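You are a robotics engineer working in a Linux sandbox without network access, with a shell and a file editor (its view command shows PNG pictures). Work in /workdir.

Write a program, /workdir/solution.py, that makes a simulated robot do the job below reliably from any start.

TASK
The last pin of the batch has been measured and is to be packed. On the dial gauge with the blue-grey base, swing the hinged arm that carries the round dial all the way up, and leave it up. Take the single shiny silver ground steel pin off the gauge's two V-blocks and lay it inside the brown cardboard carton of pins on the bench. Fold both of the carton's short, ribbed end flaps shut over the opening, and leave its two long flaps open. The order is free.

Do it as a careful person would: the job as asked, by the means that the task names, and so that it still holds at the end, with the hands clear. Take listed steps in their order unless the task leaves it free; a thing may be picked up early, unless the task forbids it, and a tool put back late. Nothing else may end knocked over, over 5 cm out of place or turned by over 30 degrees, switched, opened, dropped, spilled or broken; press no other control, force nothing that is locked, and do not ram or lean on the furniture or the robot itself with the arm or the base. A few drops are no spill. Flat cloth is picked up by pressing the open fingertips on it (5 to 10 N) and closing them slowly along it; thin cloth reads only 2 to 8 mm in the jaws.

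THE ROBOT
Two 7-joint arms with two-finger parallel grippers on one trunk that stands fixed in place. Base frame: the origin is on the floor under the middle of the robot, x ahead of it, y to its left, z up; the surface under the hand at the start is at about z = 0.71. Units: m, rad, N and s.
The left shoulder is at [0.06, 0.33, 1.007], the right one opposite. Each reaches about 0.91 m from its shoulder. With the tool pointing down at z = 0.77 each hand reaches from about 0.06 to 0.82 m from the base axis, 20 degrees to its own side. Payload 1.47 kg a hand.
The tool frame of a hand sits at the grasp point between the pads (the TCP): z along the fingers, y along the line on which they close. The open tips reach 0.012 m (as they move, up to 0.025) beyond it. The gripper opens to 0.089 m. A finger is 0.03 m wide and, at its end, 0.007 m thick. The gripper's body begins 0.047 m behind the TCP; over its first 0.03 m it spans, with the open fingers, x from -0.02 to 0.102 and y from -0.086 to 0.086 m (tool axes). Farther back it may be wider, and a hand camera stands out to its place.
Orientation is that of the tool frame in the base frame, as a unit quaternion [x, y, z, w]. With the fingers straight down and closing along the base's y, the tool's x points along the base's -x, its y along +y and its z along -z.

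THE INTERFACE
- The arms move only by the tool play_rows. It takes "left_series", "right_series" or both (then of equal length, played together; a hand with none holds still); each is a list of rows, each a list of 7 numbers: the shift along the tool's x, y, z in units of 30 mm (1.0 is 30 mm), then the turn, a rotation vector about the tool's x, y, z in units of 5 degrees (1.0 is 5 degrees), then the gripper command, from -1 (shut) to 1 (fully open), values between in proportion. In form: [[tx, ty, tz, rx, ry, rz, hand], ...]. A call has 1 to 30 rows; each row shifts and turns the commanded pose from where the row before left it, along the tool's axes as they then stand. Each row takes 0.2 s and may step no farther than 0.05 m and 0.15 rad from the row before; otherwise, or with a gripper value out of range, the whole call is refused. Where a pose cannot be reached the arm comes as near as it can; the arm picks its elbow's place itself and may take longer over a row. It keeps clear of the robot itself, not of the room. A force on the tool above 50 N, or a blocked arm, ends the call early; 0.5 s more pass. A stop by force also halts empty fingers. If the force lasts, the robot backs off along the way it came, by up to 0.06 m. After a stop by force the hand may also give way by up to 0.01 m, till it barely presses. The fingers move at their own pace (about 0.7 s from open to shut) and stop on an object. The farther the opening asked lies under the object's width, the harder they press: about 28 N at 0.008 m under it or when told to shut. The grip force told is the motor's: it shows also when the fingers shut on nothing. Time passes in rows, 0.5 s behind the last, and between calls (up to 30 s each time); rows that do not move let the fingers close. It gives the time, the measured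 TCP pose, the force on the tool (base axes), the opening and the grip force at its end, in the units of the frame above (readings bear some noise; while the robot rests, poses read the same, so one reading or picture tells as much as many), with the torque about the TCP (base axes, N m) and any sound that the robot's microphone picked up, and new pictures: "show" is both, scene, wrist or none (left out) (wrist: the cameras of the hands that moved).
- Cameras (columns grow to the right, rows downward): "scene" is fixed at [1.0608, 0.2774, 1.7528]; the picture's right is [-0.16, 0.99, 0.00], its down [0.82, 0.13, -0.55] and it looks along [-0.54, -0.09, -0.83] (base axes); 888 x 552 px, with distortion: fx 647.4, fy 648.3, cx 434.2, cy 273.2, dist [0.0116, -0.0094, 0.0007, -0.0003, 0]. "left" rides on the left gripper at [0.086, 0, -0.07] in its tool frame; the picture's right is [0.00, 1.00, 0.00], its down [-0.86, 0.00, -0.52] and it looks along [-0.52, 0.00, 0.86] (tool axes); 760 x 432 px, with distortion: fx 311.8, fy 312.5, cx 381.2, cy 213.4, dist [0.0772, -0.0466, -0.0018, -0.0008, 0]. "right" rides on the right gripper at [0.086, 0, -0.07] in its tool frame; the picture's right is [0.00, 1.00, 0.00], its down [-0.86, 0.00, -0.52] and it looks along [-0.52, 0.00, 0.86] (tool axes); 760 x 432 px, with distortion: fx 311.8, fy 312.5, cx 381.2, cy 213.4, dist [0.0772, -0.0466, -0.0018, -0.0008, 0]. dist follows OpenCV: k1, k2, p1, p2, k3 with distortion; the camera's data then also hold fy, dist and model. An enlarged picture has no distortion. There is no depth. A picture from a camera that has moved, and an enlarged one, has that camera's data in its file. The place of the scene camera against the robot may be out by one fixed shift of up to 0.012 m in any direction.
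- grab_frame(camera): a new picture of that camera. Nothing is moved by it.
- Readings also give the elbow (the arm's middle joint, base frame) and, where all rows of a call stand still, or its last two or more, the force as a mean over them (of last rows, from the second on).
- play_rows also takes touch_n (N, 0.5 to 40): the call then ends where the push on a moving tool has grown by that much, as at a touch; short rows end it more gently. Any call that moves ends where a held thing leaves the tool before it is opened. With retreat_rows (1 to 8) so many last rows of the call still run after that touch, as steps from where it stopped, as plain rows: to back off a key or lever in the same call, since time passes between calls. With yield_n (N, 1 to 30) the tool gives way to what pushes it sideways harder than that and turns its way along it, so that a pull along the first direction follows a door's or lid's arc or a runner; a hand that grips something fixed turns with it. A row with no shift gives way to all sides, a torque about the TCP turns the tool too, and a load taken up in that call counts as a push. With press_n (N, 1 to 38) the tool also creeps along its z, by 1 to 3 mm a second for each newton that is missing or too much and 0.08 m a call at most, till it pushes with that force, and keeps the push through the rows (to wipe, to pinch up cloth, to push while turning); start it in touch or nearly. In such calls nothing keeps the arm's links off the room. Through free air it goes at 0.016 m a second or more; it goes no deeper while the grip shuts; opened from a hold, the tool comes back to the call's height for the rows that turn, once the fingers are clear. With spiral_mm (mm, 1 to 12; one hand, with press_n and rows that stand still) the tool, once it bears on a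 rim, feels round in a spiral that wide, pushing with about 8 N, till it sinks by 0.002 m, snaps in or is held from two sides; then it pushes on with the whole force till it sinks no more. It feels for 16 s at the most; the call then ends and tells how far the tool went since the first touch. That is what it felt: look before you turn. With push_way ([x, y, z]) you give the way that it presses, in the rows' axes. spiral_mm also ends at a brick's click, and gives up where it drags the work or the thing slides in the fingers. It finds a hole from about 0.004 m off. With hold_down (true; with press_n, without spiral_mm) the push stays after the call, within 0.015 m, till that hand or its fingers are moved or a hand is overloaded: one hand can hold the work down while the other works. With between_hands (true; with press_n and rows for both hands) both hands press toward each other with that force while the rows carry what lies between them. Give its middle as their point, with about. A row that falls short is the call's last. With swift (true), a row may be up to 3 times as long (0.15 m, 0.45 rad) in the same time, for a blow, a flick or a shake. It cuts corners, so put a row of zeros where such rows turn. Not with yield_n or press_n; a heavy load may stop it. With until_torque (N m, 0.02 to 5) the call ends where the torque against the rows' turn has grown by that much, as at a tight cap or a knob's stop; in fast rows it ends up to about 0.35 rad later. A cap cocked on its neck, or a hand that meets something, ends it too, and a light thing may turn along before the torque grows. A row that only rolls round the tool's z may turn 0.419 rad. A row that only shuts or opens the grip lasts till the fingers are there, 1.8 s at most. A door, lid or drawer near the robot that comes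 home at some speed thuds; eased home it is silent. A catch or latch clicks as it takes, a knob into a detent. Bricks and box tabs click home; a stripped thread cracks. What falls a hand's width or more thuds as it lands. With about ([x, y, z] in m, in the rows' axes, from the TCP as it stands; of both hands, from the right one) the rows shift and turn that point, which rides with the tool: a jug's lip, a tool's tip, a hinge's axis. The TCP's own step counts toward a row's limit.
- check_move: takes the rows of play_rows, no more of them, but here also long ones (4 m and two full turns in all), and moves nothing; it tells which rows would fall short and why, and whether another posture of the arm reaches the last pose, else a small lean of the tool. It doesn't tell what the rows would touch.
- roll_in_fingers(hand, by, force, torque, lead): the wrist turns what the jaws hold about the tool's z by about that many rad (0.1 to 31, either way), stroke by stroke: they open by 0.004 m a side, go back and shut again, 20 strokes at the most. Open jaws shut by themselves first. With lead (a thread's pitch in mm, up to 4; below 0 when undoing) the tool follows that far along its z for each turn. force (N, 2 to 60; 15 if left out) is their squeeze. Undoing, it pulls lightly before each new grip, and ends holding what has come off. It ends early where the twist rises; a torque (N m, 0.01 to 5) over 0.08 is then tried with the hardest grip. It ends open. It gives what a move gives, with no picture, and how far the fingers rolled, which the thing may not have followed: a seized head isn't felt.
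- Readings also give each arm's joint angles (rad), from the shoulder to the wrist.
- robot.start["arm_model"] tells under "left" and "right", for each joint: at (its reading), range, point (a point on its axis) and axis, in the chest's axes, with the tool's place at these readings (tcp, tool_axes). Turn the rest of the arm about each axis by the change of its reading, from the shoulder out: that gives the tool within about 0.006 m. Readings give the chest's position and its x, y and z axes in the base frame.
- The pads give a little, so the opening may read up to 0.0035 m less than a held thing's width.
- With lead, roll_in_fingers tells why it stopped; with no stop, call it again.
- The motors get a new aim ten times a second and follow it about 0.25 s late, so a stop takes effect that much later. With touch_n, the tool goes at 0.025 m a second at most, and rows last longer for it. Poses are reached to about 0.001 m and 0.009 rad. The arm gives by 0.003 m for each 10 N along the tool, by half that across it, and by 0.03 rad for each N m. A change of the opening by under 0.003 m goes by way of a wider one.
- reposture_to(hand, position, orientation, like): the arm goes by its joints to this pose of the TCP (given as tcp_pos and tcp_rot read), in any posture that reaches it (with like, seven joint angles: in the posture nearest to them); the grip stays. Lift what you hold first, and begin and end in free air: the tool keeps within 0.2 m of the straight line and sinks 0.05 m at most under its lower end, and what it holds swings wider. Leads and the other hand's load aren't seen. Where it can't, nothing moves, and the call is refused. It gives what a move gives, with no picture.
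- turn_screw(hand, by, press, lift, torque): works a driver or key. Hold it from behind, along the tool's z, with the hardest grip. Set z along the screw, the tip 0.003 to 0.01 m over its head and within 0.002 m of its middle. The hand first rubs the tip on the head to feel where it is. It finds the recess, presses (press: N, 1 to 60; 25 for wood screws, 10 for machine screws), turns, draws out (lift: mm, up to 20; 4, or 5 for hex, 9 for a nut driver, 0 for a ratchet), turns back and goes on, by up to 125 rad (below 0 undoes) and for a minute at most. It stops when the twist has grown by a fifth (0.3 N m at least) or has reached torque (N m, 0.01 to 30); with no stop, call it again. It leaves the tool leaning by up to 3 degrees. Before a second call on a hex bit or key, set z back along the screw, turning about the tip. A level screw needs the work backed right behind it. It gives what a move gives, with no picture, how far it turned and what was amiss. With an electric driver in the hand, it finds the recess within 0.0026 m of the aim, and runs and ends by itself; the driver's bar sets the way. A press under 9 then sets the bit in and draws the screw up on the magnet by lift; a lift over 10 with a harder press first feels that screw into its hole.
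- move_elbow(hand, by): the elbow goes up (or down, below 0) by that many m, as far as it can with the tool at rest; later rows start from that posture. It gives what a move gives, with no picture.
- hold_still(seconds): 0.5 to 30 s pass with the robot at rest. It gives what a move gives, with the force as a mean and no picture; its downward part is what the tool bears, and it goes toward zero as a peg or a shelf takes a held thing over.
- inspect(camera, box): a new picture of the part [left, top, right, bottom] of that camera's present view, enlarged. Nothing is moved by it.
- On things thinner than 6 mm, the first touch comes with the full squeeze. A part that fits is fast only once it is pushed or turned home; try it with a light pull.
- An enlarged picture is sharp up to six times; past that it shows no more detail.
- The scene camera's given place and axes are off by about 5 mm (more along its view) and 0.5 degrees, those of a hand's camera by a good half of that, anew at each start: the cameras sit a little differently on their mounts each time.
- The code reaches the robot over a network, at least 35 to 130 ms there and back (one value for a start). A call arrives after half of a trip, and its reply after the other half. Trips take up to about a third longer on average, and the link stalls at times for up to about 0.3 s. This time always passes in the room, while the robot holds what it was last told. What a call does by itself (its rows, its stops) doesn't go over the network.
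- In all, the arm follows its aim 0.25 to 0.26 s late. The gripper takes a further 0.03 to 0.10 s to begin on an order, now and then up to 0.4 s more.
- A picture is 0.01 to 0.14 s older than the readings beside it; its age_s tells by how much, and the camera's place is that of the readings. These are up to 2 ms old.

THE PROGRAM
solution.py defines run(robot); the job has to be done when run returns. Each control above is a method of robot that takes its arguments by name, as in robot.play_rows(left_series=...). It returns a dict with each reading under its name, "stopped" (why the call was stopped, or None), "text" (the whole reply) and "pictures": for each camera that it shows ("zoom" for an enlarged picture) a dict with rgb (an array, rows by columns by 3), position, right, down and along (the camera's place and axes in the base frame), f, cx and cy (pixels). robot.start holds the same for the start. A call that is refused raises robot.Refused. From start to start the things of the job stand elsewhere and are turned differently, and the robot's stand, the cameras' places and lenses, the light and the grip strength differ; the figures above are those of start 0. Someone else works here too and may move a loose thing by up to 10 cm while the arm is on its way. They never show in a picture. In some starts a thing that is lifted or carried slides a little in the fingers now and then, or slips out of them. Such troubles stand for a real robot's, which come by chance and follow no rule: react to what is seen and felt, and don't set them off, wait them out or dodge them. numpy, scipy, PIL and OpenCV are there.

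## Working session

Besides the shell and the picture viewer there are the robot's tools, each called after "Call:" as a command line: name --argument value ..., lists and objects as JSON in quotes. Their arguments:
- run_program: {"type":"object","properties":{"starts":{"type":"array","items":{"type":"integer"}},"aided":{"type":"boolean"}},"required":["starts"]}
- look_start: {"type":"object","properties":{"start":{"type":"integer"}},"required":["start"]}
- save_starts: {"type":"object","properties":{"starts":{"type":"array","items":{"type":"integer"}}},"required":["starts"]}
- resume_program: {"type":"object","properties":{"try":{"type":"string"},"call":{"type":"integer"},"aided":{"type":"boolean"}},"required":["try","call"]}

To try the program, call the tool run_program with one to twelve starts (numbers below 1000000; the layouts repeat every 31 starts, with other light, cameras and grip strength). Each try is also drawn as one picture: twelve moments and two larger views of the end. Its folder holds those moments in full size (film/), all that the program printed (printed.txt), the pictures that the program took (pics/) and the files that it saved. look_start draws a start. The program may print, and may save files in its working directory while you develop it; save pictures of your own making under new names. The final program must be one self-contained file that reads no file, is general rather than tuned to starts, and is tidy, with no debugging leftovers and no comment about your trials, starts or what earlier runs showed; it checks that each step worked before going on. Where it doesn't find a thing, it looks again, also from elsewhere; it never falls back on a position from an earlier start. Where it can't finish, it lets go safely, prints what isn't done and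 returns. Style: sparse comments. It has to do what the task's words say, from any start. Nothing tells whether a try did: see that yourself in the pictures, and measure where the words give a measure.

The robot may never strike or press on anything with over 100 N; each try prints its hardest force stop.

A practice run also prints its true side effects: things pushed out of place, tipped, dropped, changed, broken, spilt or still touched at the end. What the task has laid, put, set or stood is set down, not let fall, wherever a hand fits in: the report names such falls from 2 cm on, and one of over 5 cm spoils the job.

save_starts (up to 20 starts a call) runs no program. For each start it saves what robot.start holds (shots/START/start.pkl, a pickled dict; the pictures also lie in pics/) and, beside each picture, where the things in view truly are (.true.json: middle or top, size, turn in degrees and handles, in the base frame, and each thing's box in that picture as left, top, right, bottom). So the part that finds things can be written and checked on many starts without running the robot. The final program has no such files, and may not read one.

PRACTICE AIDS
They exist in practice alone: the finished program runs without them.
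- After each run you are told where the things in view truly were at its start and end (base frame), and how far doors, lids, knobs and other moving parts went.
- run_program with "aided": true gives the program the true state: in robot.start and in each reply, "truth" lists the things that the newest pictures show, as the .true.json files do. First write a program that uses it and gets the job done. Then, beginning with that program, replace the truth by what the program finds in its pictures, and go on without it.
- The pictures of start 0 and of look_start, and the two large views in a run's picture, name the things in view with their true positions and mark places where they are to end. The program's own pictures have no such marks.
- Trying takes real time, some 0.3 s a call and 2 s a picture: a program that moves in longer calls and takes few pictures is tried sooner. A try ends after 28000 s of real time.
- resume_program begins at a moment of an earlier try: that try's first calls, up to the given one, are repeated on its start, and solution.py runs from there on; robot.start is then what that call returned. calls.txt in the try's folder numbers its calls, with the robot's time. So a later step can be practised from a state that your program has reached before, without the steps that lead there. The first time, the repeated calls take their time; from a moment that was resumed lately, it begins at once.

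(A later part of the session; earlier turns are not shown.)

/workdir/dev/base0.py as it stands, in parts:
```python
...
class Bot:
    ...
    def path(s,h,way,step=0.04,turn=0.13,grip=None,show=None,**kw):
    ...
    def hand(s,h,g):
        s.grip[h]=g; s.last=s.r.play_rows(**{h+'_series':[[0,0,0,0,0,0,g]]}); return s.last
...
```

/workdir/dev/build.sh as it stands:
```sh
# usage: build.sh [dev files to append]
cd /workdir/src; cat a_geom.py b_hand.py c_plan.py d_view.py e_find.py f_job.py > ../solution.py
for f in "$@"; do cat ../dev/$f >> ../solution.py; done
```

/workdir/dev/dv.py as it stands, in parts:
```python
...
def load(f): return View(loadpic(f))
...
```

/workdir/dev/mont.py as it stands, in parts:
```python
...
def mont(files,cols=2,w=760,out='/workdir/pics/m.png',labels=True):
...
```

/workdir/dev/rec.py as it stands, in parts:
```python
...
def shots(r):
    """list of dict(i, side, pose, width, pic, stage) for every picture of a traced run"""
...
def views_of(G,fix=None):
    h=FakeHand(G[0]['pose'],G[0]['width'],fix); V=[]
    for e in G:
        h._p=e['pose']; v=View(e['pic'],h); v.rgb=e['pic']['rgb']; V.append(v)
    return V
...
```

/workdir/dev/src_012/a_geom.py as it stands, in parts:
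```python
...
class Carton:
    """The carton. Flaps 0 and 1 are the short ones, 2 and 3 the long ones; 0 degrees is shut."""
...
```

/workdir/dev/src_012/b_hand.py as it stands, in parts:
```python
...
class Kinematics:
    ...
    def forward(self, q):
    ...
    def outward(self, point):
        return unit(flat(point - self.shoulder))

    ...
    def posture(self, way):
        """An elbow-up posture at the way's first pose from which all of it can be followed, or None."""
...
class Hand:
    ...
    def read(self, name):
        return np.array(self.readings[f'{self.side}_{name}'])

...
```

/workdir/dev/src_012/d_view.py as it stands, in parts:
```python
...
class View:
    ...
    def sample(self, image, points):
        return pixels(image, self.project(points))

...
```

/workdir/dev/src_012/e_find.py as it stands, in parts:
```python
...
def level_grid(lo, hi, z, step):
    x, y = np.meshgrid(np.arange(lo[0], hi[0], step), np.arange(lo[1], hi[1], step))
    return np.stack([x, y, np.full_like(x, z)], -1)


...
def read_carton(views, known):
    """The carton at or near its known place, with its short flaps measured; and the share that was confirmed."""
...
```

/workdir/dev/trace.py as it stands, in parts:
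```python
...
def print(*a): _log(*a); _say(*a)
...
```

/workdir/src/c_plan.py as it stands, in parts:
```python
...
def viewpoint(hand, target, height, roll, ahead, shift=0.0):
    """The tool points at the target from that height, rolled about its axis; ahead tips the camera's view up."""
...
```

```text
truly, at the end (base frame, m): comparator arm middle [0.58, 0.07, 0.867], turned to 100.0 degrees (shut 0.0, open 100.0); ground steel pin middle [0.544, -0.494, 0.742], turned 179.0 degrees; pin carton top [0.549, -0.495, 0.714], turned 179.0 degrees; pin carton outer short flap middle [0.642, -0.496, 0.818], turned to -0.0 degrees (shut 0.0, open 140.0); pin carton inner short flap middle [0.457, -0.494, 0.818], turned to -0.0 degrees (shut 0.0, open 140.0); degreaser spray bottle trigger middle [0.5, 0.421, 0.89], turned to -0.0 degrees (shut 0.0, open 20.0); pin carton plain flap middle [0.548, -0.588, 0.866], turned to 99.2 degrees (shut 0.0, open 140.0); degreaser spray bottle middle [0.51, 0.45, 0.822], turned 70.0 degrees; pin carton taped flap middle [0.551, -0.377, 0.852], turned to 137.0 degrees (shut 0.0, open 140.0); unground steel pin middle [0.431, -0.49, 0.72], turned -87.0 degrees; oil can middle [0.54, 0.62, 0.803], turned -70.0 degrees; unground steel pin middle [0.444, -0.488, 0.72], turned -87.0 degrees; unground steel pin middle [0.456, -0.487, 0.72], turned -87.0 degrees
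truly, parts that move: comparator arm turns from 0 (shut) to 100 (open) degrees: -0 at the start, -0 to 100 on the way, 100 at the end; pin carton outer short flap turns from 0 (shut) to 140 (open) degrees: 170.2 at the start, -0 to 170.3 on the way, -0 at the end; pin carton inner short flap turns from 0 (shut) to 140 (open) degrees: 178.2 at the start, -0 to 178.6 on the way, -0 at the end; degreaser spray bottle trigger turns from 0 (shut) to 20 (open) degrees: -0 at the start, -0 to -0 on the way, -0 at the end; pin carton taped flap turns from 0 (shut) to 140 (open) degrees: 136.2 at the start, 136.2 to 137 on the way, 137 at the end; pin carton plain flap turns from 0 (shut) to 140 (open) degrees: 99 at the start, 99 to 99.2 on the way, 99.2 at the end; driving dog screw turns from 0 (shut) to 450 (open) degrees: 0 at the start, 0 to 0 on the way, 0 at the end; black drawer slides from 0 (shut) to 300 (open) mm: 148 at the start, 148 to 148 on the way, 148 at the end
Done: arm up, pin packed, short flaps shut.

start 125: the program ran to its end; ended at 244 s after 101 calls; force stops 0; side effects: none; picture: runs/013_start125/film.png
truly, at the start (base frame, m): comparator arm middle [0.668, 0.42, 0.833], turned to -0.0 degrees (shut 0.0, open 100.0); ground steel pin middle [0.705, 0.42, 0.738], turned -90.0 degrees; pin carton top [0.495, -0.228, 0.714], turned 70.0 degrees; pin carton outer short flap middle [0.428, -0.412, 0.827], turned to 170.2 degrees (shut 0.0, open 140.0); pin carton inner short flap middle [0.563, -0.044, 0.819], turned to 178.2 degrees (shut 0.0, open 140.0); pin carton plain flap middle [0.408, -0.196, 0.866], turned to 99.0 degrees (shut 0.0, open 140.0); degreaser spray bottle trigger middle [0.45, 0.771, 0.89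], turned to -0.0 degrees (shut 0.0, open 20.0); pin carton taped flap middle [0.605, -0.269, 0.852], turned to 136.2 degrees (shut 0.0, open 140.0); pin carton middle [0.495, -0.228, 0.765], turned 70.0 degrees; degreaser spray bottle middle [0.46, 0.8, 0.822], turned 70.0 degrees; unground steel pin middle [0.504, -0.218, 0.73], turned 164.0 degrees; unground steel pin middle [0.5, -0.23, 0.73], turned 164.0 degrees; oil tin middle [0.47, 0.67, 0.745], turned -90.0 degrees; unground steel pin middle [0.497, -0.242, 0.73], turned 164.0 degrees; unground steel pin middle [0.492, -0.253, 0.73], turned 164.0 degrees; unground steel pin middle [0.487, -0.265, 0.73], turned 164.0 degrees
truly, at the end (base frame, m): comparator arm middle [0.53, 0.42, 0.867], turned to 100.0 degrees (shut 0.0, open 100.0); ground steel pin middle [0.51, -0.19, 0.739], turned 70.0 degrees; pin carton top [0.495, -0.228, 0.714], turned 70.0 degrees; pin carton outer short flap middle [0.463, -0.315, 0.818], turned to -0.0 degrees (shut 0.0, open 140.0); pin carton inner short flap middle [0.527, -0.141, 0.818], turned to -0.0 degrees (shut 0.0, open 140.0); degreaser spray bottle trigger middle [0.45, 0.771, 0.89], turned to -0.0 degrees (shut 0.0, open 20.0); comparator needle middle [0.524, 0.412, 0.878], turned to -135.0 degrees (shut -140.0, open 140.0); degreaser spray bottle middle [0.46, 0.8, 0.822], turned 70.0 degrees; comparator plunger middle [0.589, 0.42, 0.879], slid to -0.0 (shut 0.0, open 0.005); oil tin middle [0.47, 0.67, 0.745], turned -90.0 degrees
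truly, parts that move: comparator arm turns from 0 (shut) to 100 (open) degrees: -0 at the start, -0 to 100 on the way, 100 at the end; pin carton outer short flap turns from 0 (shut) to 140 (open) degrees: 170.2 at the start, -0 to 170.3 on the way, -0 at the end; pin carton inner short flap turns from 0 (shut) to 140 (open) degrees: 178.2 at the start, -0 to 178.6 on the way, -0 at the end; pin carton plain flap turns from 0 (shut) to 140 (open) degrees: 99 at the start, 99 to 99.2 on the way, 99.2 at the end; degreaser spray bottle trigger turns from 0 (shut) to 20 (open) degrees: -0 at the start, -0 to -0 on the way, -0 at the end; pin carton taped flap turns from 0 (shut) to 140 (open) degrees: 136.2 at the start, 136.2 to 137 on the way, 137 at the end; comparator plunger slides from 0 (shut) to 5 (open) mm: -0 at the start, -0 to -0 on the way, -0 at the end; driving dog screw turns from 0 (shut) to 450 (open) degrees: 0 at the start, 0 to 0 on the way, 0 at the end
Done: arm up, pin packed, short flaps shut.

start 144: the program ran to its end; ended at 248 s after 101 calls; force stops 0; side effects: none; picture: runs/013_start144/film.png
truly, at the start (base frame, m): comparator arm middle [0.618, 0.37, 0.833], turned to -0.0 degrees (shut 0.0, open 100.0); ground steel pin middle [0.607, 0.376, 0.738], turned 31.0 degrees; pin carton top [0.501, -0.222, 0.714], turned -87.0 degrees; pin carton outer short flap middle [0.492, -0.026, 0.827], turned to 170.0 degrees (shut 0.0, open 140.0); pin carton inner short flap middle [0.51, -0.418, 0.819], turned to 178.0 degrees (shut 0.0, open 140.0); pin carton taped flap middle [0.384, -0.227, 0.853], turned to 136.0 degrees (shut 0.0, open 140.0); pin carton plain flap middle [0.593, -0.218, 0.866], turned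 to 99.0 degrees (shut 0.0, open 140.0); pin carton middle [0.501, -0.222, 0.765], turned -87.0 degrees; unground steel pin middle [0.492, -0.16, 0.73], turned 6.0 degrees; unground steel pin middle [0.491, -0.148, 0.73], turned 7.0 degrees; unground steel pin middle [0.494, -0.185, 0.73], turned 7.0 degrees; unground steel pin middle [0.496, -0.172, 0.73], turned 6.0 degrees; unground steel pin middle [0.494, -0.198, 0.73], turned 7.0 degrees; unground steel pin middle [0.494, -0.135, 0.73], turned 6.0 degrees; unground steel pin middle [0.49, -0.123, 0.73], turned 7.0 degrees; unground steel pin middle [0.494, -0.21, 0.73], turned 6.0 degrees
truly, at the end (base frame, m): comparator arm middle [0.48, 0.37, 0.867], turned to 100.0 degrees (shut 0.0, open 100.0); ground steel pin middle [0.499, -0.202, 0.742], turned 93.0 degrees; pin carton top [0.501, -0.222, 0.714], turned -87.0 degrees; pin carton outer short flap middle [0.497, -0.13, 0.818], turned to -0.0 degrees (shut 0.0, open 140.0); pin carton inner short flap middle [0.505, -0.314, 0.818], turned to -0.0 degrees (shut 0.0, open 140.0); degreaser spray bottle trigger middle [0.4, 0.721, 0.89], turned to -0.0 degrees (shut 0.0, open 20.0); degreaser spray bottle middle [0.41, 0.75, 0.822], turned 70.0 degrees; comparator needle middle [0.474, 0.362, 0.878], turned to -135.0 degrees (shut -140.0, open 140.0); oil tin middle [0.42, 0.62, 0.745], turned -90.0 degrees; comparator plunger middle [0.539, 0.37, 0.879], slid to -0.0 (shut 0.0, open 0.005)
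truly, parts that move: comparator arm turns from 0 (shut) to 100 (open) degrees: -0 at the start, -0 to 100 on the way, 100 at the end; pin carton outer short flap turns from 0 (shut) to 140 (open) degrees: 170 at the start, -0 to 170.1 on the way, -0 at the end; pin carton inner short flap turns from 0 (shut) to 140 (open) degrees: 178 at the start, -0 to 178.4 on the way, -0 at the end; pin carton taped flap turns from 0 (shut) to 140 (open) degrees: 136 at the start, 136 to 136.8 on the way, 136.8 at the end; pin carton plain flap turns from 0 (shut) to 140 (open) degrees: 99 at the start, 99 to 99.2 on the way, 99.2 at the end; degreaser spray bottle trigger turns from 0 (shut) to 20 (open) degrees: -0 at the start, -0 to -0 on the way, -0 at the end; driving dog screw turns from 0 (shut) to 450 (open) degrees: 0 at the start, 0 to 0 on the way, 0 at the end; comparator needle turns from -140 (shut) to 140 (open) degrees: -135 at the start, -135 to -135 on the way, -135 at the end
Done: arm up, pin packed, short flaps shut.

start 146: the program ran to its end; ended at 260 s after 109 calls; force stops 0; side effects: none; picture: runs/013_start146/film.png
truly, at the start (base frame, m): comparator arm middle [0.618, 0.37, 0.833], turned to -0.0 degrees (shut 0.0, open 100.0); ground steel pin middle [0.578, 0.34, 0.738], turned 82.0 degrees; pin carton top [0.472, -0.265, 0.714], turned -93.0 degrees; pin carton outer short flap middle [0.483, -0.07, 0.826], turned to 170.2 degrees (shut 0.0, open 140.0); pin carton inner short flap middle [0.461, -0.461, 0.819], turned to 178.2 degrees (shut 0.0, open 140.0); pin carton taped flap middle [0.355, -0.258, 0.852], turned to 136.2 degrees (shut 0.0, open 140.0); pin carton plain flap middle [0.564, -0.27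, 0.866], turned to 99.0 degrees (shut 0.0, open 140.0); pin carton middle [0.472, -0.265, 0.765], turned -93.0 degrees; unground steel pin middle [0.469, -0.203, 0.73], turned 1.0 degrees; unground steel pin middle [0.472, -0.215, 0.73], turned 1.0 degrees; unground steel pin middle [0.47, -0.19, 0.73], turned 1.0 degrees; unground steel pin middle [0.469, -0.228, 0.73], turned 1.0 degrees; unground steel pin middle [0.473, -0.178, 0.73], turned 1.0 degrees; unground steel pin middle [0.468, -0.24, 0.73], turned 1.0 degrees; unground steel pin middle [0.471, -0.166, 0.73], turned 1.0 degrees; unground steel pin middle [0.466, -0.252, 0.73], turned 1.0 degrees
truly, at the end (base frame, m): comparator arm middle [0.48, 0.37, 0.867], turned to 100.0 degrees (shut 0.0, open 100.0); ground steel pin middle [0.475, -0.221, 0.742], turned 87.0 degrees; pin carton outer short flap middle [0.477, -0.173, 0.818], turned to -0.0 degrees (shut 0.0, open 140.0); pin carton inner short flap middle [0.467, -0.357, 0.818], turned to -0.0 degrees (shut 0.0, open 140.0); degreaser spray bottle trigger middle [0.4, 0.721, 0.89], turned to -0.0 degrees (shut 0.0, open 20.0); degreaser spray bottle middle [0.41, 0.75, 0.822], turned 70.0 degrees; comparator needle middle [0.474, 0.362, 0.878], turned to -135.0 degrees (shut -140.0, open 140.0); oil tin middle [0.42, 0.62, 0.745], turned -90.0 degrees; comparator plunger middle [0.539, 0.37, 0.879], slid to -0.0 (shut 0.0, open 0.005); pin carton taped flap middle [0.354, -0.258, 0.852], turned to 136.9 degrees (shut 0.0, open 140.0)
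truly, parts that move: comparator arm turns from 0 (shut) to 100 (open) degrees: -0 at the start, -0 to 100 on the way, 100 at the end; pin carton outer short flap turns from 0 (shut) to 140 (open) degrees: 170.2 at the start, -0 to 170.3 on the way, -0 at the end; pin carton inner short flap turns from 0 (shut) to 140 (open) degrees: 178.2 at the start, -0 to 178.6 on the way, -0 at the end; pin carton taped flap turns from 0 (shut) to 140 (open) degrees: 136.2 at the start, 136.2 to 136.9 on the way, 136.9 at the end; pin carton plain flap turns from 0 (shut) to 140 (open) degrees: 99 at the start, 99 to 99.2 on the way, 99.2 at the end; degreaser spray bottle trigger turns from 0 (shut) to 20 (open) degrees: -0 at the start, -0 to -0 on the way, -0 at the end; driving dog screw turns from 0 (shut) to 450 (open) degrees: 0 at the start, 0 to 0 on the way, 0 at the end; comparator needle turns from -140 (shut) to 140 (open) degrees: -135 at the start, -135 to -135 on the way, -135 at the end
Done: arm up, pin packed, short flaps shut.

start 148: the program ran to its end; ended at 256 s after 100 calls; force stops 0; side effects: none; picture: runs/013_start148/film.png
truly, at the start (base frame, m): comparator arm middle [0.718, 0.42, 0.833], turned to -0.0 degrees (shut 0.0, open 100.0); ground steel pin middle [0.704, 0.495, 0.738], turned 6.0 degrees; pin carton top [0.601, -0.172, 0.714], turned -88.0 degrees; pin carton outer short flap middle [0.592, 0.023, 0.827], turned to 170.0 degrees (shut 0.0, open 140.0); pin carton inner short flap middle [0.609, -0.368, 0.819], turned to 178.0 degrees (shut 0.0, open 140.0); pin carton taped flap middle [0.484, -0.177, 0.853], turned to 136.0 degrees (shut 0.0, open 140.0); degreaser spray bottle trigger middle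 [0.5, 0.771, 0.89], turned to -0.0 degrees (shut 0.0, open 20.0); pin carton plain flap middle [0.693, -0.168, 0.866], turned to 99.0 degrees (shut 0.0, open 140.0); degreaser spray bottle middle [0.51, 0.8, 0.822], turned 70.0 degrees; unground steel pin middle [0.591, -0.098, 0.73], turned 6.0 degrees; unground steel pin middle [0.59, -0.073, 0.73], turned 6.0 degrees; unground steel pin middle [0.592, -0.111, 0.73], turned 6.0 degrees; pin carton middle [0.601, -0.172, 0.765], turned -88.0 degrees; unground steel pin middle [0.59, -0.061, 0.73], turned 6.0 degrees; unground steel pin middle [0.594, -0.086, 0.73], turned 6.0 degrees; unground steel pin middle [0.589, -0.049, 0.73], turned 6.0 degrees
truly, at the end (base frame, m): comparator arm middle [0.58, 0.42, 0.867], turned to 100.0 degrees (shut 0.0, open 100.0); ground steel pin middle [0.598, -0.134, 0.742], turned -88.0 degrees; pin carton outer short flap middle [0.597, -0.08, 0.818], turned to -0.0 degrees (shut 0.0, open 140.0); pin carton inner short flap middle [0.605, -0.265, 0.818], turned to -0.0 degrees (shut 0.0, open 140.0); degreaser spray bottle trigger middle [0.5, 0.771, 0.89], turned to -0.0 degrees (shut 0.0, open 20.0); comparator needle middle [0.574, 0.412, 0.878], turned to -135.0 degrees (shut -140.0, open 140.0); degreaser spray bottle middle [0.51, 0.8, 0.822], turned 70.0 degrees
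truly, parts that move: comparator arm turns from 0 (shut) to 100 (open) degrees: -0 at the start, -0 to 100 on the way, 100 at the end; pin carton outer short flap turns from 0 (shut) to 140 (open) degrees: 170 at the start, -0 to 170.1 on the way, -0 at the end; pin carton inner short flap turns from 0 (shut) to 140 (open) degrees: 178 at the start, -0 to 178.4 on the way, -0 at the end; pin carton taped flap turns from 0 (shut) to 140 (open) degrees: 136 at the start, 136 to 136.8 on the way, 136.8 at the end; degreaser spray bottle trigger turns from 0 (shut) to 20 (open) degrees: -0 at the start, -0 to -0 on the way, -0 at the end; pin carton plain flap turns from 0 (shut) to 140 (open) degrees: 99 at the start, 99 to 99.2 on the way, 99.2 at the end; driving dog screw turns from 0 (shut) to 450 (open) degrees: 0 at the start, 0 to 0 on the way, 0 at the end; comparator plunger slides from 0 (shut) to 5 (open) mm: -0 at the start, -0 to -0 on the way, -0 at the end
Done: arm up, pin packed, short flaps shut.

start 151: the program ran to its end; ended at 257 s after 109 calls; force stops 0; side effects: none; picture: runs/013_start151/film.png
truly, at the start (base frame, m): comparator arm middle [0.668, 0.47, 0.833], turned to -0.0 degrees (shut 0.0, open 100.0); ground steel pin middle [0.648, 0.496, 0.738], turned 161.0 degrees; pin carton top [0.476, -0.175, 0.714], turned 93.0 degrees; pin carton outer short flap middle [0.487, -0.37, 0.826], turned to 170.2 degrees (shut 0.0, open 140.0); pin carton inner short flap middle [0.465, 0.021, 0.819], turned to 178.2 degrees (shut 0.0, open 140.0); pin carton plain flap middle [0.384, -0.18, 0.866], turned to 99.0 degrees (shut 0.0, open 140.0); pin carton taped flap middle [0.593, -0.168, 0.852], turned to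 136.2 degrees (shut 0.0, open 140.0); pin carton middle [0.476, -0.175, 0.765], turned 93.0 degrees; unground steel pin middle [0.481, -0.162, 0.73], turned -173.0 degrees; unground steel pin middle [0.476, -0.094, 0.72], turned -173.0 degrees; unground steel pin middle [0.473, -0.057, 0.72], turned -173.0 degrees; unground steel pin middle [0.476, -0.069, 0.72], turned -173.0 degrees; unground steel pin middle [0.477, -0.082, 0.72], turned -173.0 degrees; unground steel pin middle [0.481, -0.175, 0.73], turned -173.0 degrees; unground steel pin middle [0.476, -0.107, 0.72], turned -173.0 degrees; unground steel pin middle [0.472, -0.045, 0.72], turned -173.0 degrees
truly, at the end (base frame, m): comparator arm middle [0.53, 0.47, 0.867], turned to 100.0 degrees (shut 0.0, open 100.0); ground steel pin middle [0.476, -0.176, 0.742], turned 93.0 degrees; pin carton outer short flap middle [0.481, -0.267, 0.818], turned to -0.0 degrees (shut 0.0, open 140.0); pin carton inner short flap middle [0.471, -0.083, 0.818], turned to -0.0 degrees (shut 0.0, open 140.0); degreaser spray bottle trigger middle [0.45, 0.821, 0.89], turned to -0.0 degrees (shut 0.0, open 20.0); comparator needle middle [0.524, 0.462, 0.878], turned to -135.0 degrees (shut -140.0, open 140.0); comparator plunger middle [0.589, 0.47, 0.879], slid to -0.0 (shut 0.0, open 0.005); oil tin middle [0.47, 0.72, 0.745], turned -90.0 degrees; degreaser spray bottle middle [0.46, 0.85, 0.822], turned 70.0 degrees
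truly, parts that move: comparator arm turns from 0 (shut) to 100 (open) degrees: -0 at the start, -0 to 100 on the way, 100 at the end; pin carton outer short flap turns from 0 (shut) to 140 (open) degrees: 170.2 at the start, -0 to 170.3 on the way, -0 at the end; pin carton inner short flap turns from 0 (shut) to 140 (open) degrees: 178.2 at the start, -0 to 178.6 on the way, -0 at the end; pin carton plain flap turns from 0 (shut) to 140 (open) degrees: 99 at the start, 99 to 99.2 on the way, 99.2 at the end; pin carton taped flap turns from 0 (shut) to 140 (open) degrees: 136.2 at the start, 136.2 to 137 on the way, 137 at the end; degreaser spray bottle trigger turns from 0 (shut) to 20 (open) degrees: -0 at the start, -0 to -0 on the way, -0 at the end; driving dog screw turns from 0 (shut) to 450 (open) degrees: 0 at the start, 0 to 0 on the way, 0 at the end; comparator plunger slides from 0 (shut) to 5 (open) mm: -0 at the start, -0 to -0 on the way, -0 at the end
Done: arm up, pin packed, short flaps shut.

start 152: the program ran to its end; ended at 244 s after 101 calls; force stops 0; side effects: none; picture: runs/013_start152/film.png
truly, at the start (base frame, m): comparator arm middle [0.668, 0.42, 0.833], turned to -0.0 degrees (shut 0.0, open 100.0); ground steel pin middle [0.705, 0.42, 0.738], turned -90.0 degrees; pin carton top [0.499, -0.201, 0.714], turned -75.0 degrees; pin carton outer short flap middle [0.449, -0.012, 0.826], turned to 170.2 degrees (shut 0.0, open 140.0); pin carton inner short flap middle [0.549, -0.391, 0.819], turned to 178.2 degrees (shut 0.0, open 140.0); pin carton taped flap middle [0.385, -0.231, 0.852], turned to 136.2 degrees (shut 0.0, open 140.0); degreaser spray bottle trigger middle [0.45, 0.771, 0.89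], turned to -0.0 degrees (shut 0.0, open 20.0); pin carton plain flap middle [0.588, -0.177, 0.866], turned to 99.0 degrees (shut 0.0, open 140.0); degreaser spray bottle middle [0.46, 0.8, 0.822], turned 70.0 degrees; pin carton middle [0.499, -0.201, 0.765], turned -75.0 degrees; unground steel pin middle [0.467, -0.107, 0.73], turned 19.0 degrees; unground steel pin middle [0.474, -0.131, 0.73], turned 19.0 degrees; unground steel pin middle [0.473, -0.118, 0.73], turned 19.0 degrees; unground steel pin middle [0.465, -0.095, 0.73], turned 19.0 degrees; unground steel pin middle [0.477, -0.143, 0.73], turned 19.0 degrees; unground steel pin middle [0.46, -0.083, 0.73], turned 19.0 degrees
truly, at the end (base frame, m): comparator arm middle [0.53, 0.42, 0.867], turned to 100.0 degrees (shut 0.0, open 100.0); ground steel pin middle [0.499, -0.202, 0.742], turned 105.0 degrees; pin carton outer short flap middle [0.475, -0.112, 0.818], turned to -0.0 degrees (shut 0.0, open 140.0); pin carton inner short flap middle [0.523, -0.29, 0.818], turned to -0.0 degrees (shut 0.0, open 140.0); degreaser spray bottle trigger middle [0.45, 0.771, 0.89], turned to -0.0 degrees (shut 0.0, open 20.0); comparator needle middle [0.524, 0.412, 0.878], turned to -135.0 degrees (shut -140.0, open 140.0); degreaser spray bottle middle [0.46, 0.8, 0.822], turned 70.0 degrees; comparator plunger middle [0.589, 0.42, 0.879], slid to -0.0 (shut 0.0, open 0.005); oil tin middle [0.47, 0.67, 0.745], turned -90.0 degrees
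truly, parts that move: comparator arm turns from 0 (shut) to 100 (open) degrees: -0 at the start, -0 to 100 on the way, 100 at the end; pin carton outer short flap turns from 0 (shut) to 140 (open) degrees: 170.2 at the start, -0 to 170.3 on the way, -0 at the end; pin carton inner short flap turns from 0 (shut) to 140 (open) degrees: 178.2 at the start, -0 to 178.6 on the way, -0 at the end; pin carton taped flap turns from 0 (shut) to 140 (open) degrees: 136.2 at the start, 136.2 to 136.9 on the way, 136.9 at the end; degreaser spray bottle trigger turns from 0 (shut) to 20 (open) degrees: -0 at the start, -0 to -0 on the way, -0 at the end; pin carton plain flap turns from 0 (shut) to 140 (open) degrees: 99 at the start, 99 to 99.2 on the way, 99.2 at the end; driving dog screw turns from 0 (shut) to 450 (open) degrees: 0 at the start, 0 to 0 on the way, 0 at the end; comparator plunger slides from 0 (shut) to 5 (open) mm: -0 at the start, -0 to -0 on the way, -0 at the end
Done: arm up, pin packed, short flaps shut.

start 153: the program ran to its end; ended at 247 s after 101 calls; force stops 0; side effects: none; picture: runs/013_start153/film.png
truly, at the start (base frame, m): comparator arm middle [0.668, 0.37, 0.833], turned to -0.0 degrees (shut 0.0, open 100.0); ground steel pin middle [0.705, 0.37, 0.738], turned -90.0 degrees; pin carton top [0.5, -0.134, 0.714], turned 76.0 degrees; pin carton outer short flap middle [0.454, -0.324, 0.826], turned to 170.2 degrees (shut 0.0, open 140.0); pin carton inner short flap middle [0.547, 0.057, 0.819], turned to 178.2 degrees (shut 0.0, open 140.0); pin carton plain flap middle [0.41, -0.112, 0.866], turned to 99.0 degrees (shut 0.0, open 140.0); degreaser spray bottle trigger middle [0.45, 0.721, 0.89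], turned to -0.0 degrees (shut 0.0, open 20.0); pin carton taped flap middle [0.614, -0.162, 0.852], turned to 136.2 degrees (shut 0.0, open 140.0); pin carton middle [0.5, -0.134, 0.765], turned 76.0 degrees; unground steel pin middle [0.505, -0.135, 0.73], turned 170.0 degrees; unground steel pin middle [0.508, -0.123, 0.73], turned 170.0 degrees; unground steel pin middle [0.504, -0.148, 0.73], turned 170.0 degrees; unground steel pin middle [0.5, -0.159, 0.73], turned 170.0 degrees; unground steel pin middle [0.496, -0.171, 0.73], turned 170.0 degrees; unground steel pin middle [0.491, -0.183, 0.73], turned 170.0 degrees; unground steel pin middle [0.492, -0.196, 0.73], turned 170.0 degrees
truly, at the end (base frame, m): comparator arm middle [0.53, 0.37, 0.867], turned to 100.0 degrees (shut 0.0, open 100.0); ground steel pin middle [0.502, -0.132, 0.742], turned 76.0 degrees; pin carton outer short flap middle [0.478, -0.224, 0.818], turned to -0.0 degrees (shut 0.0, open 140.0); pin carton inner short flap middle [0.522, -0.044, 0.818], turned to -0.0 degrees (shut 0.0, open 140.0); degreaser spray bottle trigger middle [0.45, 0.721, 0.89], turned to -0.0 degrees (shut 0.0, open 20.0); degreaser spray bottle middle [0.46, 0.75, 0.822], turned 70.0 degrees; comparator needle middle [0.524, 0.362, 0.878], turned to -135.0 degrees (shut -140.0, open 140.0); oil tin middle [0.47, 0.62, 0.745], turned -90.0 degrees; comparator plunger middle [0.589, 0.37, 0.879], slid to -0.0 (shut 0.0, open 0.005)
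truly, parts that move: comparator arm turns from 0 (shut) to 100 (open) degrees: -0 at the start, -0 to 100 on the way, 100 at the end; pin carton outer short flap turns from 0 (shut) to 140 (open) degrees: 170.2 at the start, -0 to 170.3 on the way, -0 at the end; pin carton inner short flap turns from 0 (shut) to 140 (open) degrees: 178.2 at the start, -0 to 178.6 on the way, -0 at the end; pin carton plain flap turns from 0 (shut) to 140 (open) degrees: 99 at the start, 99 to 99.2 on the way, 99.2 at the end; degreaser spray bottle trigger turns from 0 (shut) to 20 (open) degrees: -0 at the start, -0 to -0 on the way, -0 at the end; pin carton taped flap turns from 0 (shut) to 140 (open) degrees: 136.2 at the start, 136.2 to 137 on the way, 137 at the end; driving dog screw turns from 0 (shut) to 450 (open) degrees: 0 at the start, 0 to 0 on the way, 0 at the end; comparator needle turns from -140 (shut) to 140 (open) degrees: -135 at the start, -135 to -135 on the way, -135 at the end
Done: arm up, pin packed, short flaps shut.

start 154: the program ran to its end; ended at 255 s after 105 calls; force stops 0; side effects: none; picture: runs/013_start154/film.png
truly, at the start (base frame, m): comparator arm middle [0.668, 0.42, 0.833], turned to -0.0 degrees (shut 0.0, open 100.0); ground steel pin middle [0.66, 0.343, 0.738], turned 175.0 degrees; pin carton top [0.463, -0.178, 0.714], turned 79.0 degrees; pin carton outer short flap middle [0.425, -0.37, 0.827], turned to 170.2 degrees (shut 0.0, open 140.0); pin carton inner short flap middle [0.501, 0.015, 0.819], turned to 178.2 degrees (shut 0.0, open 140.0); pin carton plain flap middle [0.372, -0.16, 0.866], turned to 99.0 degrees (shut 0.0, open 140.0); pin carton taped flap middle [0.578, -0.201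, 0.852], turned to 136.2 degrees (shut 0.0, open 140.0); pin carton middle [0.463, -0.178, 0.765], turned 79.0 degrees; unground steel pin middle [0.468, -0.179, 0.73], turned 173.0 degrees; unground steel pin middle [0.467, -0.191, 0.73], turned 173.0 degrees; unground steel pin middle [0.464, -0.203, 0.73], turned 173.0 degrees; unground steel pin middle [0.471, -0.167, 0.73], turned 173.0 degrees; unground steel pin middle [0.461, -0.215, 0.73], turned 173.0 degrees; unground steel pin middle [0.456, -0.227, 0.73], turned 173.0 degrees; unground steel pin middle [0.492, -0.051, 0.72], turned 173.0 degrees; unground steel pin middle [0.458, -0.24, 0.73], turned 173.0 degrees
truly, at the end (base frame, m): comparator arm middle [0.53, 0.42, 0.867], turned to 100.0 degrees (shut 0.0, open 100.0); ground steel pin middle [0.469, -0.157, 0.741], turned 79.0 degrees; pin carton outer short flap middle [0.445, -0.269, 0.818], turned to -0.0 degrees (shut 0.0, open 140.0); pin carton inner short flap middle [0.481, -0.087, 0.818], turned to -0.0 degrees (shut 0.0, open 140.0); degreaser spray bottle trigger middle [0.45, 0.771, 0.89], turned to -0.0 degrees (shut 0.0, open 20.0); comparator needle middle [0.524, 0.412, 0.878], turned to -135.0 degrees (shut -140.0, open 140.0); degreaser spray bottle middle [0.46, 0.8, 0.822], turned 70.0 degrees; comparator plunger middle [0.589, 0.42, 0.879], slid to -0.0 (shut 0.0, open 0.005); oil tin middle [0.47, 0.67, 0.745], turned -90.0 degrees
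truly, parts that move: comparator arm turns from 0 (shut) to 100 (open) degrees: -0 at the start, -0 to 100 on the way, 100 at the end; pin carton outer short flap turns from 0 (shut) to 140 (open) degrees: 170.2 at the start, -0 to 170.3 on the way, -0 at the end; pin carton inner short flap turns from 0 (shut) to 140 (open) degrees: 178.2 at the start, -0 to 178.7 on the way, -0 at the end; pin carton plain flap turns from 0 (shut) to 140 (open) degrees: 99 at the start, 99 to 99.2 on the way, 99.2 at the end; pin carton taped flap turns from 0 (shut) to 140 (open) degrees: 136.2 at the start, 136.2 to 137 on the way, 137 at the end; comparator plunger slides from 0 (shut) to 5 (open) mm: -0 at the start, -0 to -0 on the way, -0 at the end; driving dog screw turns from 0 (shut) to 450 (open) degrees: 0 at the start, 0 to 0 on the way, 0 at the end; degreaser spray bottle trigger turns from 0 (shut) to 20 (open) degrees: -0 at the start, -0 to -0 on the way, -0 at the end
Done: arm up, pin packed, short flaps shut.
```

```bash
cd /workdir
grep -vE "flap_angle" runs/013_start145/out.txt | cut -c1-200 | sed -n 14,60p; echo; grep -vE "flap_angle" runs/013_start134/out.txt | cut -c1-230 | sed -n '/pin_lies_in/,$p'; echo;  grep -vE "flap_angle" runs/013_start165/out.txt | cut -c1-230 | sed -n '/pin_lies_in/,$p'; tail -32 runs/013_start145/calls.txt | cut -c1-330
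```

```text
look_at_gauge @21
  fit_gauge -> Fit([ 0.7337  0.4699 -0.1019] share 0.98)
  find_pin -> Pin([0.7648 0.4467 0.738 ] yaw 80.4 tilt 0.0)
  fit_gauge -> Fit([ 0.7337  0.4698 -0.1018] share 1.00)
  find_pin -> Pin([0.7648 0.4467 0.738 ] yaw 80.4 tilt 0.0)
pick @28
  plan_grasp -> Grasp(left w0.034 strokes 2 held [-0.   -0.    0.02] score 0.0125)
  check_pin -> (Pin([0.7643 0.4476 0.738 ] yaw 80.4 tilt -0.0), 1.000)
look_at_carton @45
Trouble: the left arm found no way (it found no way there; nothing moved).
back_off @45
look_at_carton @47
Trouble: the left arm found no way (it found no way there; nothing moved).
back_off @47
look_at_carton @49
Trouble: the left arm found no way (it found no way there; nothing moved).
back_off @49
look_at_carton @51
Trouble: the left arm found no way (it found no way there; nothing moved).
back_off @51
look_at_carton @53
Trouble: the left arm found no way (it found no way there; nothing moved).
back_off @53
look_at_carton @55
Trouble: the left arm found no way (it found no way there; nothing moved).
back_off @55
look_at_carton @57
Trouble: the left arm found no way (it found no way there; nothing moved).
back_off @57
look_at_carton @59
Trouble: the left arm found no way (it found no way there; nothing moved).
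look_at_gauge @59
  fit_gauge -> Fit([ 0.7335  0.4699 -0.0447] share 1.00)
withdraw @65
  back_off @65
  set_down @67
    lower @71
      ! @74 t161.4 stopped in row 9 (left hand): the force on the tool changed by as much as was asked; the c [] at [0.7082, 0.1697, 0.737] w 0.0121
Not done: packing the pin, folding the short flaps.
time [169.4] cpu 25

pin_lies_in -> True
plan_fold -> Fold(0, 'right', -90)
fold @61
  check_carton -> (Carton([  0.4882  -0.1111 173.5555] [169. 174. 133.  98.]), 0.915)
  ! @67 t151.4 stopped in row 9 (right hand): the force on the tool changed by as much as was asked; the  [] at [0.7052, -0.2621, 0.8292] w 0.0
Trouble: something is in the way under the flap.
back_off @68
look_at_carton @70
  read_carton -> (Carton([  0.4913  -0.114  173.8066] [173. 176. 135.  98.]), 0.887)
plan_prising -> Fold(0, 'right', -90)
prise @75
  check_carton -> (Carton([  0.4922  -0.1088 173.5011] [171. 179. 137.  98.]), 0.853)
  ! @81 t178.3 stopped in row 2 (right hand): the force on the tool changed by as much as was asked; the  [] at [0.7029, -0.215, 0.8583] w 0.0891
  ! @82 t180.6 stopped in row 9 (right hand): the force on the tool changed by as much as was asked; the  [] at [0.7031, -0.1971, 0.8758] w 0.0891
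Trouble: the right hand did not get through (stopped in row 9 (right hand): the force on the tool changed by as much as was asked; the commanded pose now lies on the row's line, as far along as the tool got).
back_off @82
look_at_carton @86
  read_carton -> (Carton([  0.4903  -0.1138 173.7015] [169. 176. 134.  98.]), 0.902)
plan_fold -> Fold(0, 'left', 90)
fold @90
  check_carton -> (Carton([  0.4937  -0.114  173.9112] [165. 176. 135.  95.]), 0.840)
  ! @102 t234.5 stopped in row 22 (left hand): the force on the tool changed by as much as was asked; the  [] at [0.5585, -0.1218, 0.8435] w 0.0002
look_at_carton @103
  read_carton -> (Carton([  0.4928  -0.1149 173.7162] [ -0. 177. 134.  98.]), 0.874)
plan_fold -> Fold(1, 'left', -90)
fold @109
  check_carton -> (Carton([  0.4945  -0.1154 173.7664] [ -0. 177. 136.  96.]), 0.836)
  ! @121 t288.4 stopped in row 16 (left hand): the force on the tool changed by as much as was asked; the  [] at [0.4221, -0.1061, 0.8436] w 0.0002
look_at_carton @122
  read_carton -> (Carton([  0.4915  -0.1161 174.0201] [  0.  -0. 139.  95.]), 0.853)
look_at_gauge @128
  fit_gauge -> Fit([ 0.5848  0.4701 -0.2017] share 0.99)
withdraw @136
  back_off @136
Done: arm up, pin packed, short flaps shut.
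time [318.0] cpu 29

pin_lies_in -> True
plan_fold -> Fold(0, 'right', -90)
fold @61
  check_carton -> (Carton([  0.4897  -0.1145 173.264 ] [168. 173. 133.  98.]), 0.885)
  ! @67 t155.3 stopped in row 11 (right hand): the force on the tool changed by as much as was asked; the [] at [0.7071, -0.2656, 0.8284] w 0.0
Trouble: something is in the way under the flap.
back_off @68
look_at_carton @70
  read_carton -> (Carton([  0.4946  -0.1193 173.6125] [171. 176. 135.  98.]), 0.835)
plan_prising -> Fold(0, 'right', -90)
prise @75
  check_carton -> (Carton([  0.4886  -0.1105 173.8565] [171. 182. 136.  98.]), 0.785)
look_at_carton @81
  read_carton -> (Carton([  0.4948  -0.1204 173.6651] [122. 176. 134.  98.]), 0.812)
plan_fold -> Fold(0, 'right', -96)
fold @86
  check_carton -> (Carton([  0.5     -0.1195 173.3467] [121. 176. 134. 100.]), 0.683)
  ! @95 t223.3 stopped in row 19 (right hand): the force on the tool changed by as much as was asked; the ['heard: thud'] at [0.5648, -0.1283, 0.8434] w 0.0001
look_at_carton @96
    find_carton -> (Carton([  0.4944  -0.1195 173.7139] [ -0. 175. 134.  98.]), 0.756)
  read_carton -> (Carton([  0.4941  -0.1194 173.7295] [  0. 175. 134.  98.]), 0.756)
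plan_fold -> Fold(1, 'left', -90)
fold @102
  check_carton -> (Carton([  0.4946  -0.1151 173.8122] [ -0. 177. 136.  95.]), 0.880)
  ! @114 t276.5 stopped in row 17 (left hand): the force on the tool changed by as much as was asked; the  [] at [0.4232, -0.112, 0.8435] w 0.0001
look_at_carton @115
    find_carton -> (Carton([ 0.4664 -0.1071 83.7284] [  0.  -0. 134.  99.]), 0.565)
  read_carton -> (Carton([  0.495   -0.1206 174.1058] [ -0.   0. 139.  94.]), 0.789)
look_at_gauge @121
  fit_gauge -> Fit([ 0.5852  0.4692 -0.0219] share 0.99)
withdraw @129
  back_off @129
Done: arm up, pin packed, short flaps shut.
time [307.6] cpu 31
47 111.0 s hold_still
48 112.8 s hold_still
49 114.3 s hold_still
50 116.0 s hold_still
51 117.4 s hold_still
52 119.2 s hold_still
53 120.6 s hold_still
54 122.3 s hold_still
55 123.7 s hold_still
56 125.5 s hold_still
57 126.9 s hold_still
58 128.6 s hold_still
59 130.0 s hold_still
60 132.3 s reposture_to
61 132.4 s grab_frame
62 135.7 s reposture_to
63 135.8 s grab_frame
64 138.4 s reposture_to
65 138.5 s grab_frame
66 141.4 s hold_still
67 142.8 s hold_still
68 145.4 s reposture_to
69 145.5 s grab_frame
70 145.7 s grab_frame
71 147.3 s reposture_to
72 153.9 s play_rows
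73 158.9 s play_rows
74 161.4 s play_rows
75 162.4 s play_rows
76 163.8 s play_rows
77 167.0 s play_rows
78 169.4 s reposture_to
```

```bash
cd /workdir; cat > /tmp/x.py <<'E'
import sys; sys.path.insert(0,'/workdir/dev')
from rec import *
for r,rng in (('134',list(range(64,68))+list(range(78,83))),('165',list(range(64,68))+list(range(78,82)))):
  st,REC=pickle.load(open(f'/workdir/runs/013_start{r}/rec.pkl','rb'))
  for i in rng:
    n,k,rep=REC[i]
    print(r,i+1,n,{a:(len(b) if isinstance(b,list) else b) for a,b in k.items()},rep.get('right_tcp_pos'),rep.get('right_ft_force'),rep.get('right_ft_torque'),rep.get('stopped') and 'STOP')
st,REC=pickle.load(open(f'/workdir/runs/013_start145/rec.pkl','rb'))
n,k,rep=REC[44]; print({a:b for a,b in rep.items() if 'joint' in a or 'tcp' in a or 'elbow' in a})
R=dict(st)
for n,k,rep in REC[:45]: R.update(rep)
hands=[Hand(None,h,R) for h in('left','right')]; hand=hands[0]
print(R['right_tcp_pos'],R['right_joint angles'])
c=Carton(.645,-.168,283,Carton.OPEN)
middle, (along, across, _) = c.centre + 0.8 * Z, c.R.T
out = hand.kin.outward(middle)
roll = np.degrees(np.arctan(np.cross(out, across)[2] / (out @ across + 1e-9)))
pose=viewpoint(hand, middle, 1.12, roll, 12, 0); print(roll,pose,hand.kin.posture([pose]),hand.kin.lo,hand.kin.hi)
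q0=np.array(R['left_joint angles']); q1=hand.kin.posture([pose])
for t in np.linspace(0,1,9): print(hand.kin.forward(q0+t*(q1-q0))[0])
ims=[]
for r in ('134','165'):
    E=[e for e in shots(f'/workdir/runs/013_start{r}') if e['side']=='right' and e['stage'][1]=='look_at_carton']
    V=views_of([E[1],E[-1] if E[-1]['pose'][0][0]>E[-2]['pose'][0][0] else E[-2]])
    grid=level_grid([0.62,-0.32],[0.92,0.0],.81,0.0005)
    im=np.stack([V[k].sample(np.float32(V[k].rgb[...,1]),grid) for k in (0,0,1)],-1); ims.append((255*(im/255)**.6).astype(np.uint8))
mont(ims,2,600)
E
python3 /tmp/x.py
```

```text
134 65 play_rows {'right_series': 30, 'touch_n': 4} [0.7033, -0.2741, 0.8575] [0.6, -0.3, -0.3] [0.0, 0.02, 0.0] None
134 66 play_rows {'right_series': 5, 'touch_n': 4} [0.703, -0.2733, 0.8335] [-0.4, -0.6, -1.3] [0.0, 0.02, 0.01] None
134 67 play_rows {'right_series': 27, 'touch_n': 2.5} [0.7052, -0.2621, 0.8292] [-0.5, 0.8, 0.4] [0.03, 0.0, -0.01] STOP
134 68 play_rows {'right_series': 28} [0.7035, -0.2755, 0.9982] [0.3, 1.2, 0.4] [-0.02, 0.01, 0.02] None
134 79 play_rows {'right_series': 30, 'touch_n': 4} [0.7031, -0.2158, 0.8662] [-0.9, -0.6, -0.8] [-0.01, 0.0, 0.04] None
134 80 play_rows {'right_series': 2, 'touch_n': 4} [0.7029, -0.2159, 0.8582] [-0.2, -0.6, 1.0] [-0.06, 0.02, 0.01] None
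134 81 play_rows {'right_series': 15, 'touch_n': 2.5} [0.7029, -0.215, 0.8583] [0.3, 1.0, 2.0] [0.04, 0.0, 0.02] STOP
134 82 play_rows {'right_series': 24, 'touch_n': 6} [0.7031, -0.1971, 0.8758] [-0.4, -1.1, 0.7] [-0.04, -0.02, 0.01] STOP
134 83 hold_still {'seconds': 0.8} [0.7031, -0.1971, 0.8757] [-1.0, -1.6, 0.2] [-0.03, -0.01, 0.04] None
165 65 play_rows {'right_series': 30, 'touch_n': 4} [0.7056, -0.2814, 0.8597] [0.4, 0.1, -0.3] [0.01, 0.0, 0.0] None
165 66 play_rows {'right_series': 5, 'touch_n': 4} [0.7058, -0.2814, 0.8361] [-0.1, 0.5, 0.4] [0.0, 0.0, 0.03] None
165 67 play_rows {'right_series': 27, 'touch_n': 2.5} [0.7071, -0.2656, 0.8284] [0.1, 0.5, 0.6] [0.0, 0.02, 0.0] STOP
165 68 play_rows {'right_series': 28} [0.7057, -0.2815, 1.0006] [0.9, 0.6, -0.7] [0.0, 0.01, -0.01] None
165 79 play_rows {'right_series': 28, 'touch_n': 4} [0.7056, -0.2223, 0.861] [-0.2, 0.0, 0.5] [-0.02, 0.0, -0.01] None
165 80 play_rows {'right_series': 15, 'touch_n': 2.5} [0.709, -0.1946, 0.8605] [1.1, -0.6, 0.2] [0.01, 0.02, -0.01] None
165 81 play_rows {'right_series': 21, 'touch_n': 6} [0.6829, -0.2269, 0.9136] [0.3, -0.9, 0.5] [-0.02, 0.03, 0.03] None
165 82 play_rows {'right_series': 5} [0.6832, -0.227, 1.0014] [-0.8, 0.8, -0.1] [-0.02, -0.03, 0.0] None
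{'left_tcp_pos': [0.7687, 0.3911, 1.0012], 'left_tcp_rot': [-0.643, 0.761, -0.051, 0.072], 'left_joint angles': [-0.11, 0.798, 0.051, 0.836, -0.038, 1.332, -1.81], 'left_elbow': [0.3041, 0.3556, 1.1746], 'right_tcp_pos': [0.2928, -0.6058, 1.12], 'right_tcp_rot': [0.907, -0.421, 0.0, -0.001], 'right_joint angles': [-0.864, -0.379, -0.005, 1.977, 0.0, 1.545, 0.002], 'right_elbow': [0.0191, -0.2871, 1.2982], "left joints allow a turn about the tool's z of": [1.396, -5.061]}
[0.2928, -0.6058, 1.12] [-0.864, -0.379, -0.005, 1.977, 0.0, 1.545, 0.002]
53.41682509222986 (array([ 0.5797, -0.1124,  1.12  ]), array([[ 0.897 ,  0.2041,  0.3921],
       [ 0.2678, -0.9566, -0.1146],
       [ 0.3517,  0.2078, -0.9127]])) [ 0.7131  0.461   0.0783  1.1254 -0.2473  1.1893  1.0758] [-3.0543 -2.0246 -3.0543 -0.0524 -3.0543 -1.6581 -3.0543] [3.0543 2.0595 3.0543 3.1591 3.0543 3.1067 3.0543]
[0.7687 0.3909 1.0002]
[0.7692 0.3212 1.0154]
[0.7624 0.252  1.0307]
[0.7485 0.1839 1.0459]
[0.7275 0.1177 1.0609]
[0.6997 0.0543 1.0759]
[ 0.6655 -0.0056  1.0908]
[ 0.6253 -0.0614  1.1055]
[ 0.5797 -0.1124  1.12  ]
```

View /workdir/pics/m.png

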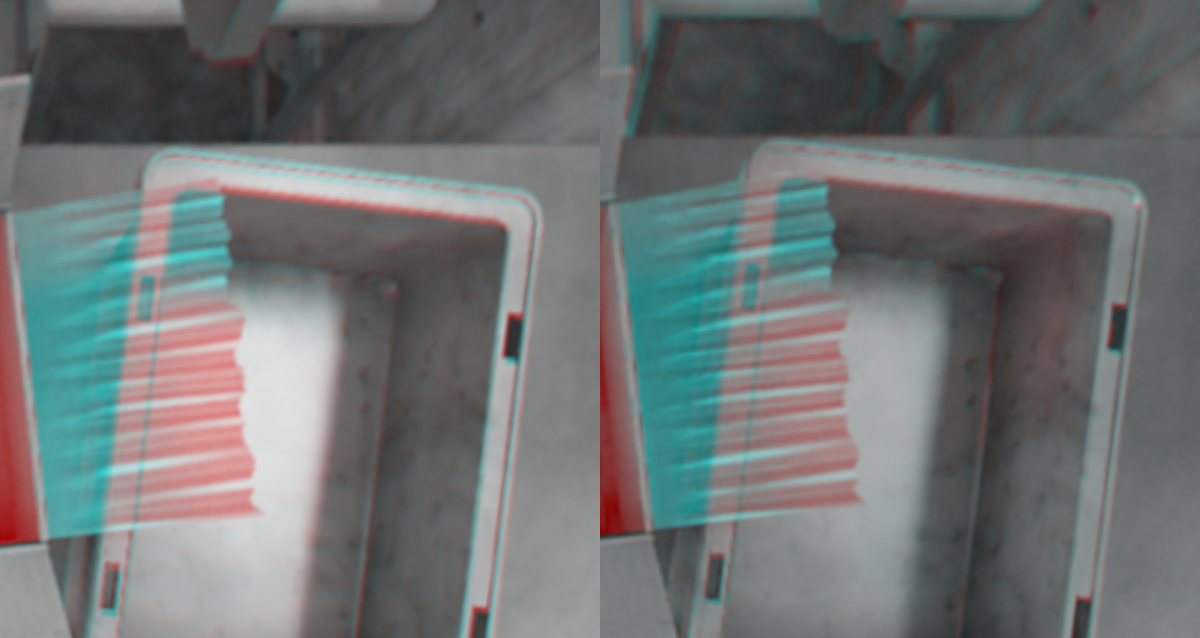

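```bash
cd /workdir; cat > dev/st_way.py <<'E'

def _stage(robot):
    import pickle
    st, REC = pickle.load(open('/workdir/runs/013_start145/rec.pkl','rb')); R = dict(st)
    for n, k, rep in REC[:45]: R.update(rep)
    hand = Hand(robot, 'left', R); hand.grip = -1.0
    c = Carton(*read_carton.__closure__ and [.6424, -.168, 283.1], Carton.OPEN)
    import re
    m = re.findall(r'read_carton -> \(Carton\(\[([^\]]*)\]', open('/workdir/runs/013_start145/out.txt').read())[0]
    c = Carton(*map(float, m.split()), Carton.OPEN)
    middle, (along, across, _) = c.centre + 0.8 * Z, c.R.T
    out = hand.kin.outward(middle)
    roll = np.degrees(np.arctan(np.cross(out, across)[2] / (out @ across + 1e-9)))
    pose = viewpoint(hand, middle, 1.12, roll, 12, 0)
    home = hand.pose(); q0 = R['left_joint angles']
    def go(name, pose, like):
        try:
            rep = robot.reposture_to(hand='left', position=pose[0].tolist(), orientation=Rotation.from_matrix(pose[1]).as_quat().tolist(), **({'like': list(map(float, like))} if like is not None else {}))
            print(name, 'ok', rep['left_joint angles'], rep['time_s']); return True
        except robot.Refused as e:
            print(name, 'refused', e); return False
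    q = hand.kin.posture([pose]); print(q)
    if go('like', pose, q): go('home', home, q0)
    if go('nolike', pose, None): go('home', home, q0)
    qm = (q + np.array(q0)) / 2; mid = hand.kin.forward(qm)[:2]
    if go('mid', mid, qm):
        go('then', pose, q); go('home', home, q0)
E
sh dev/build.sh trace.py st_way.py
```

```text
(no output)
```

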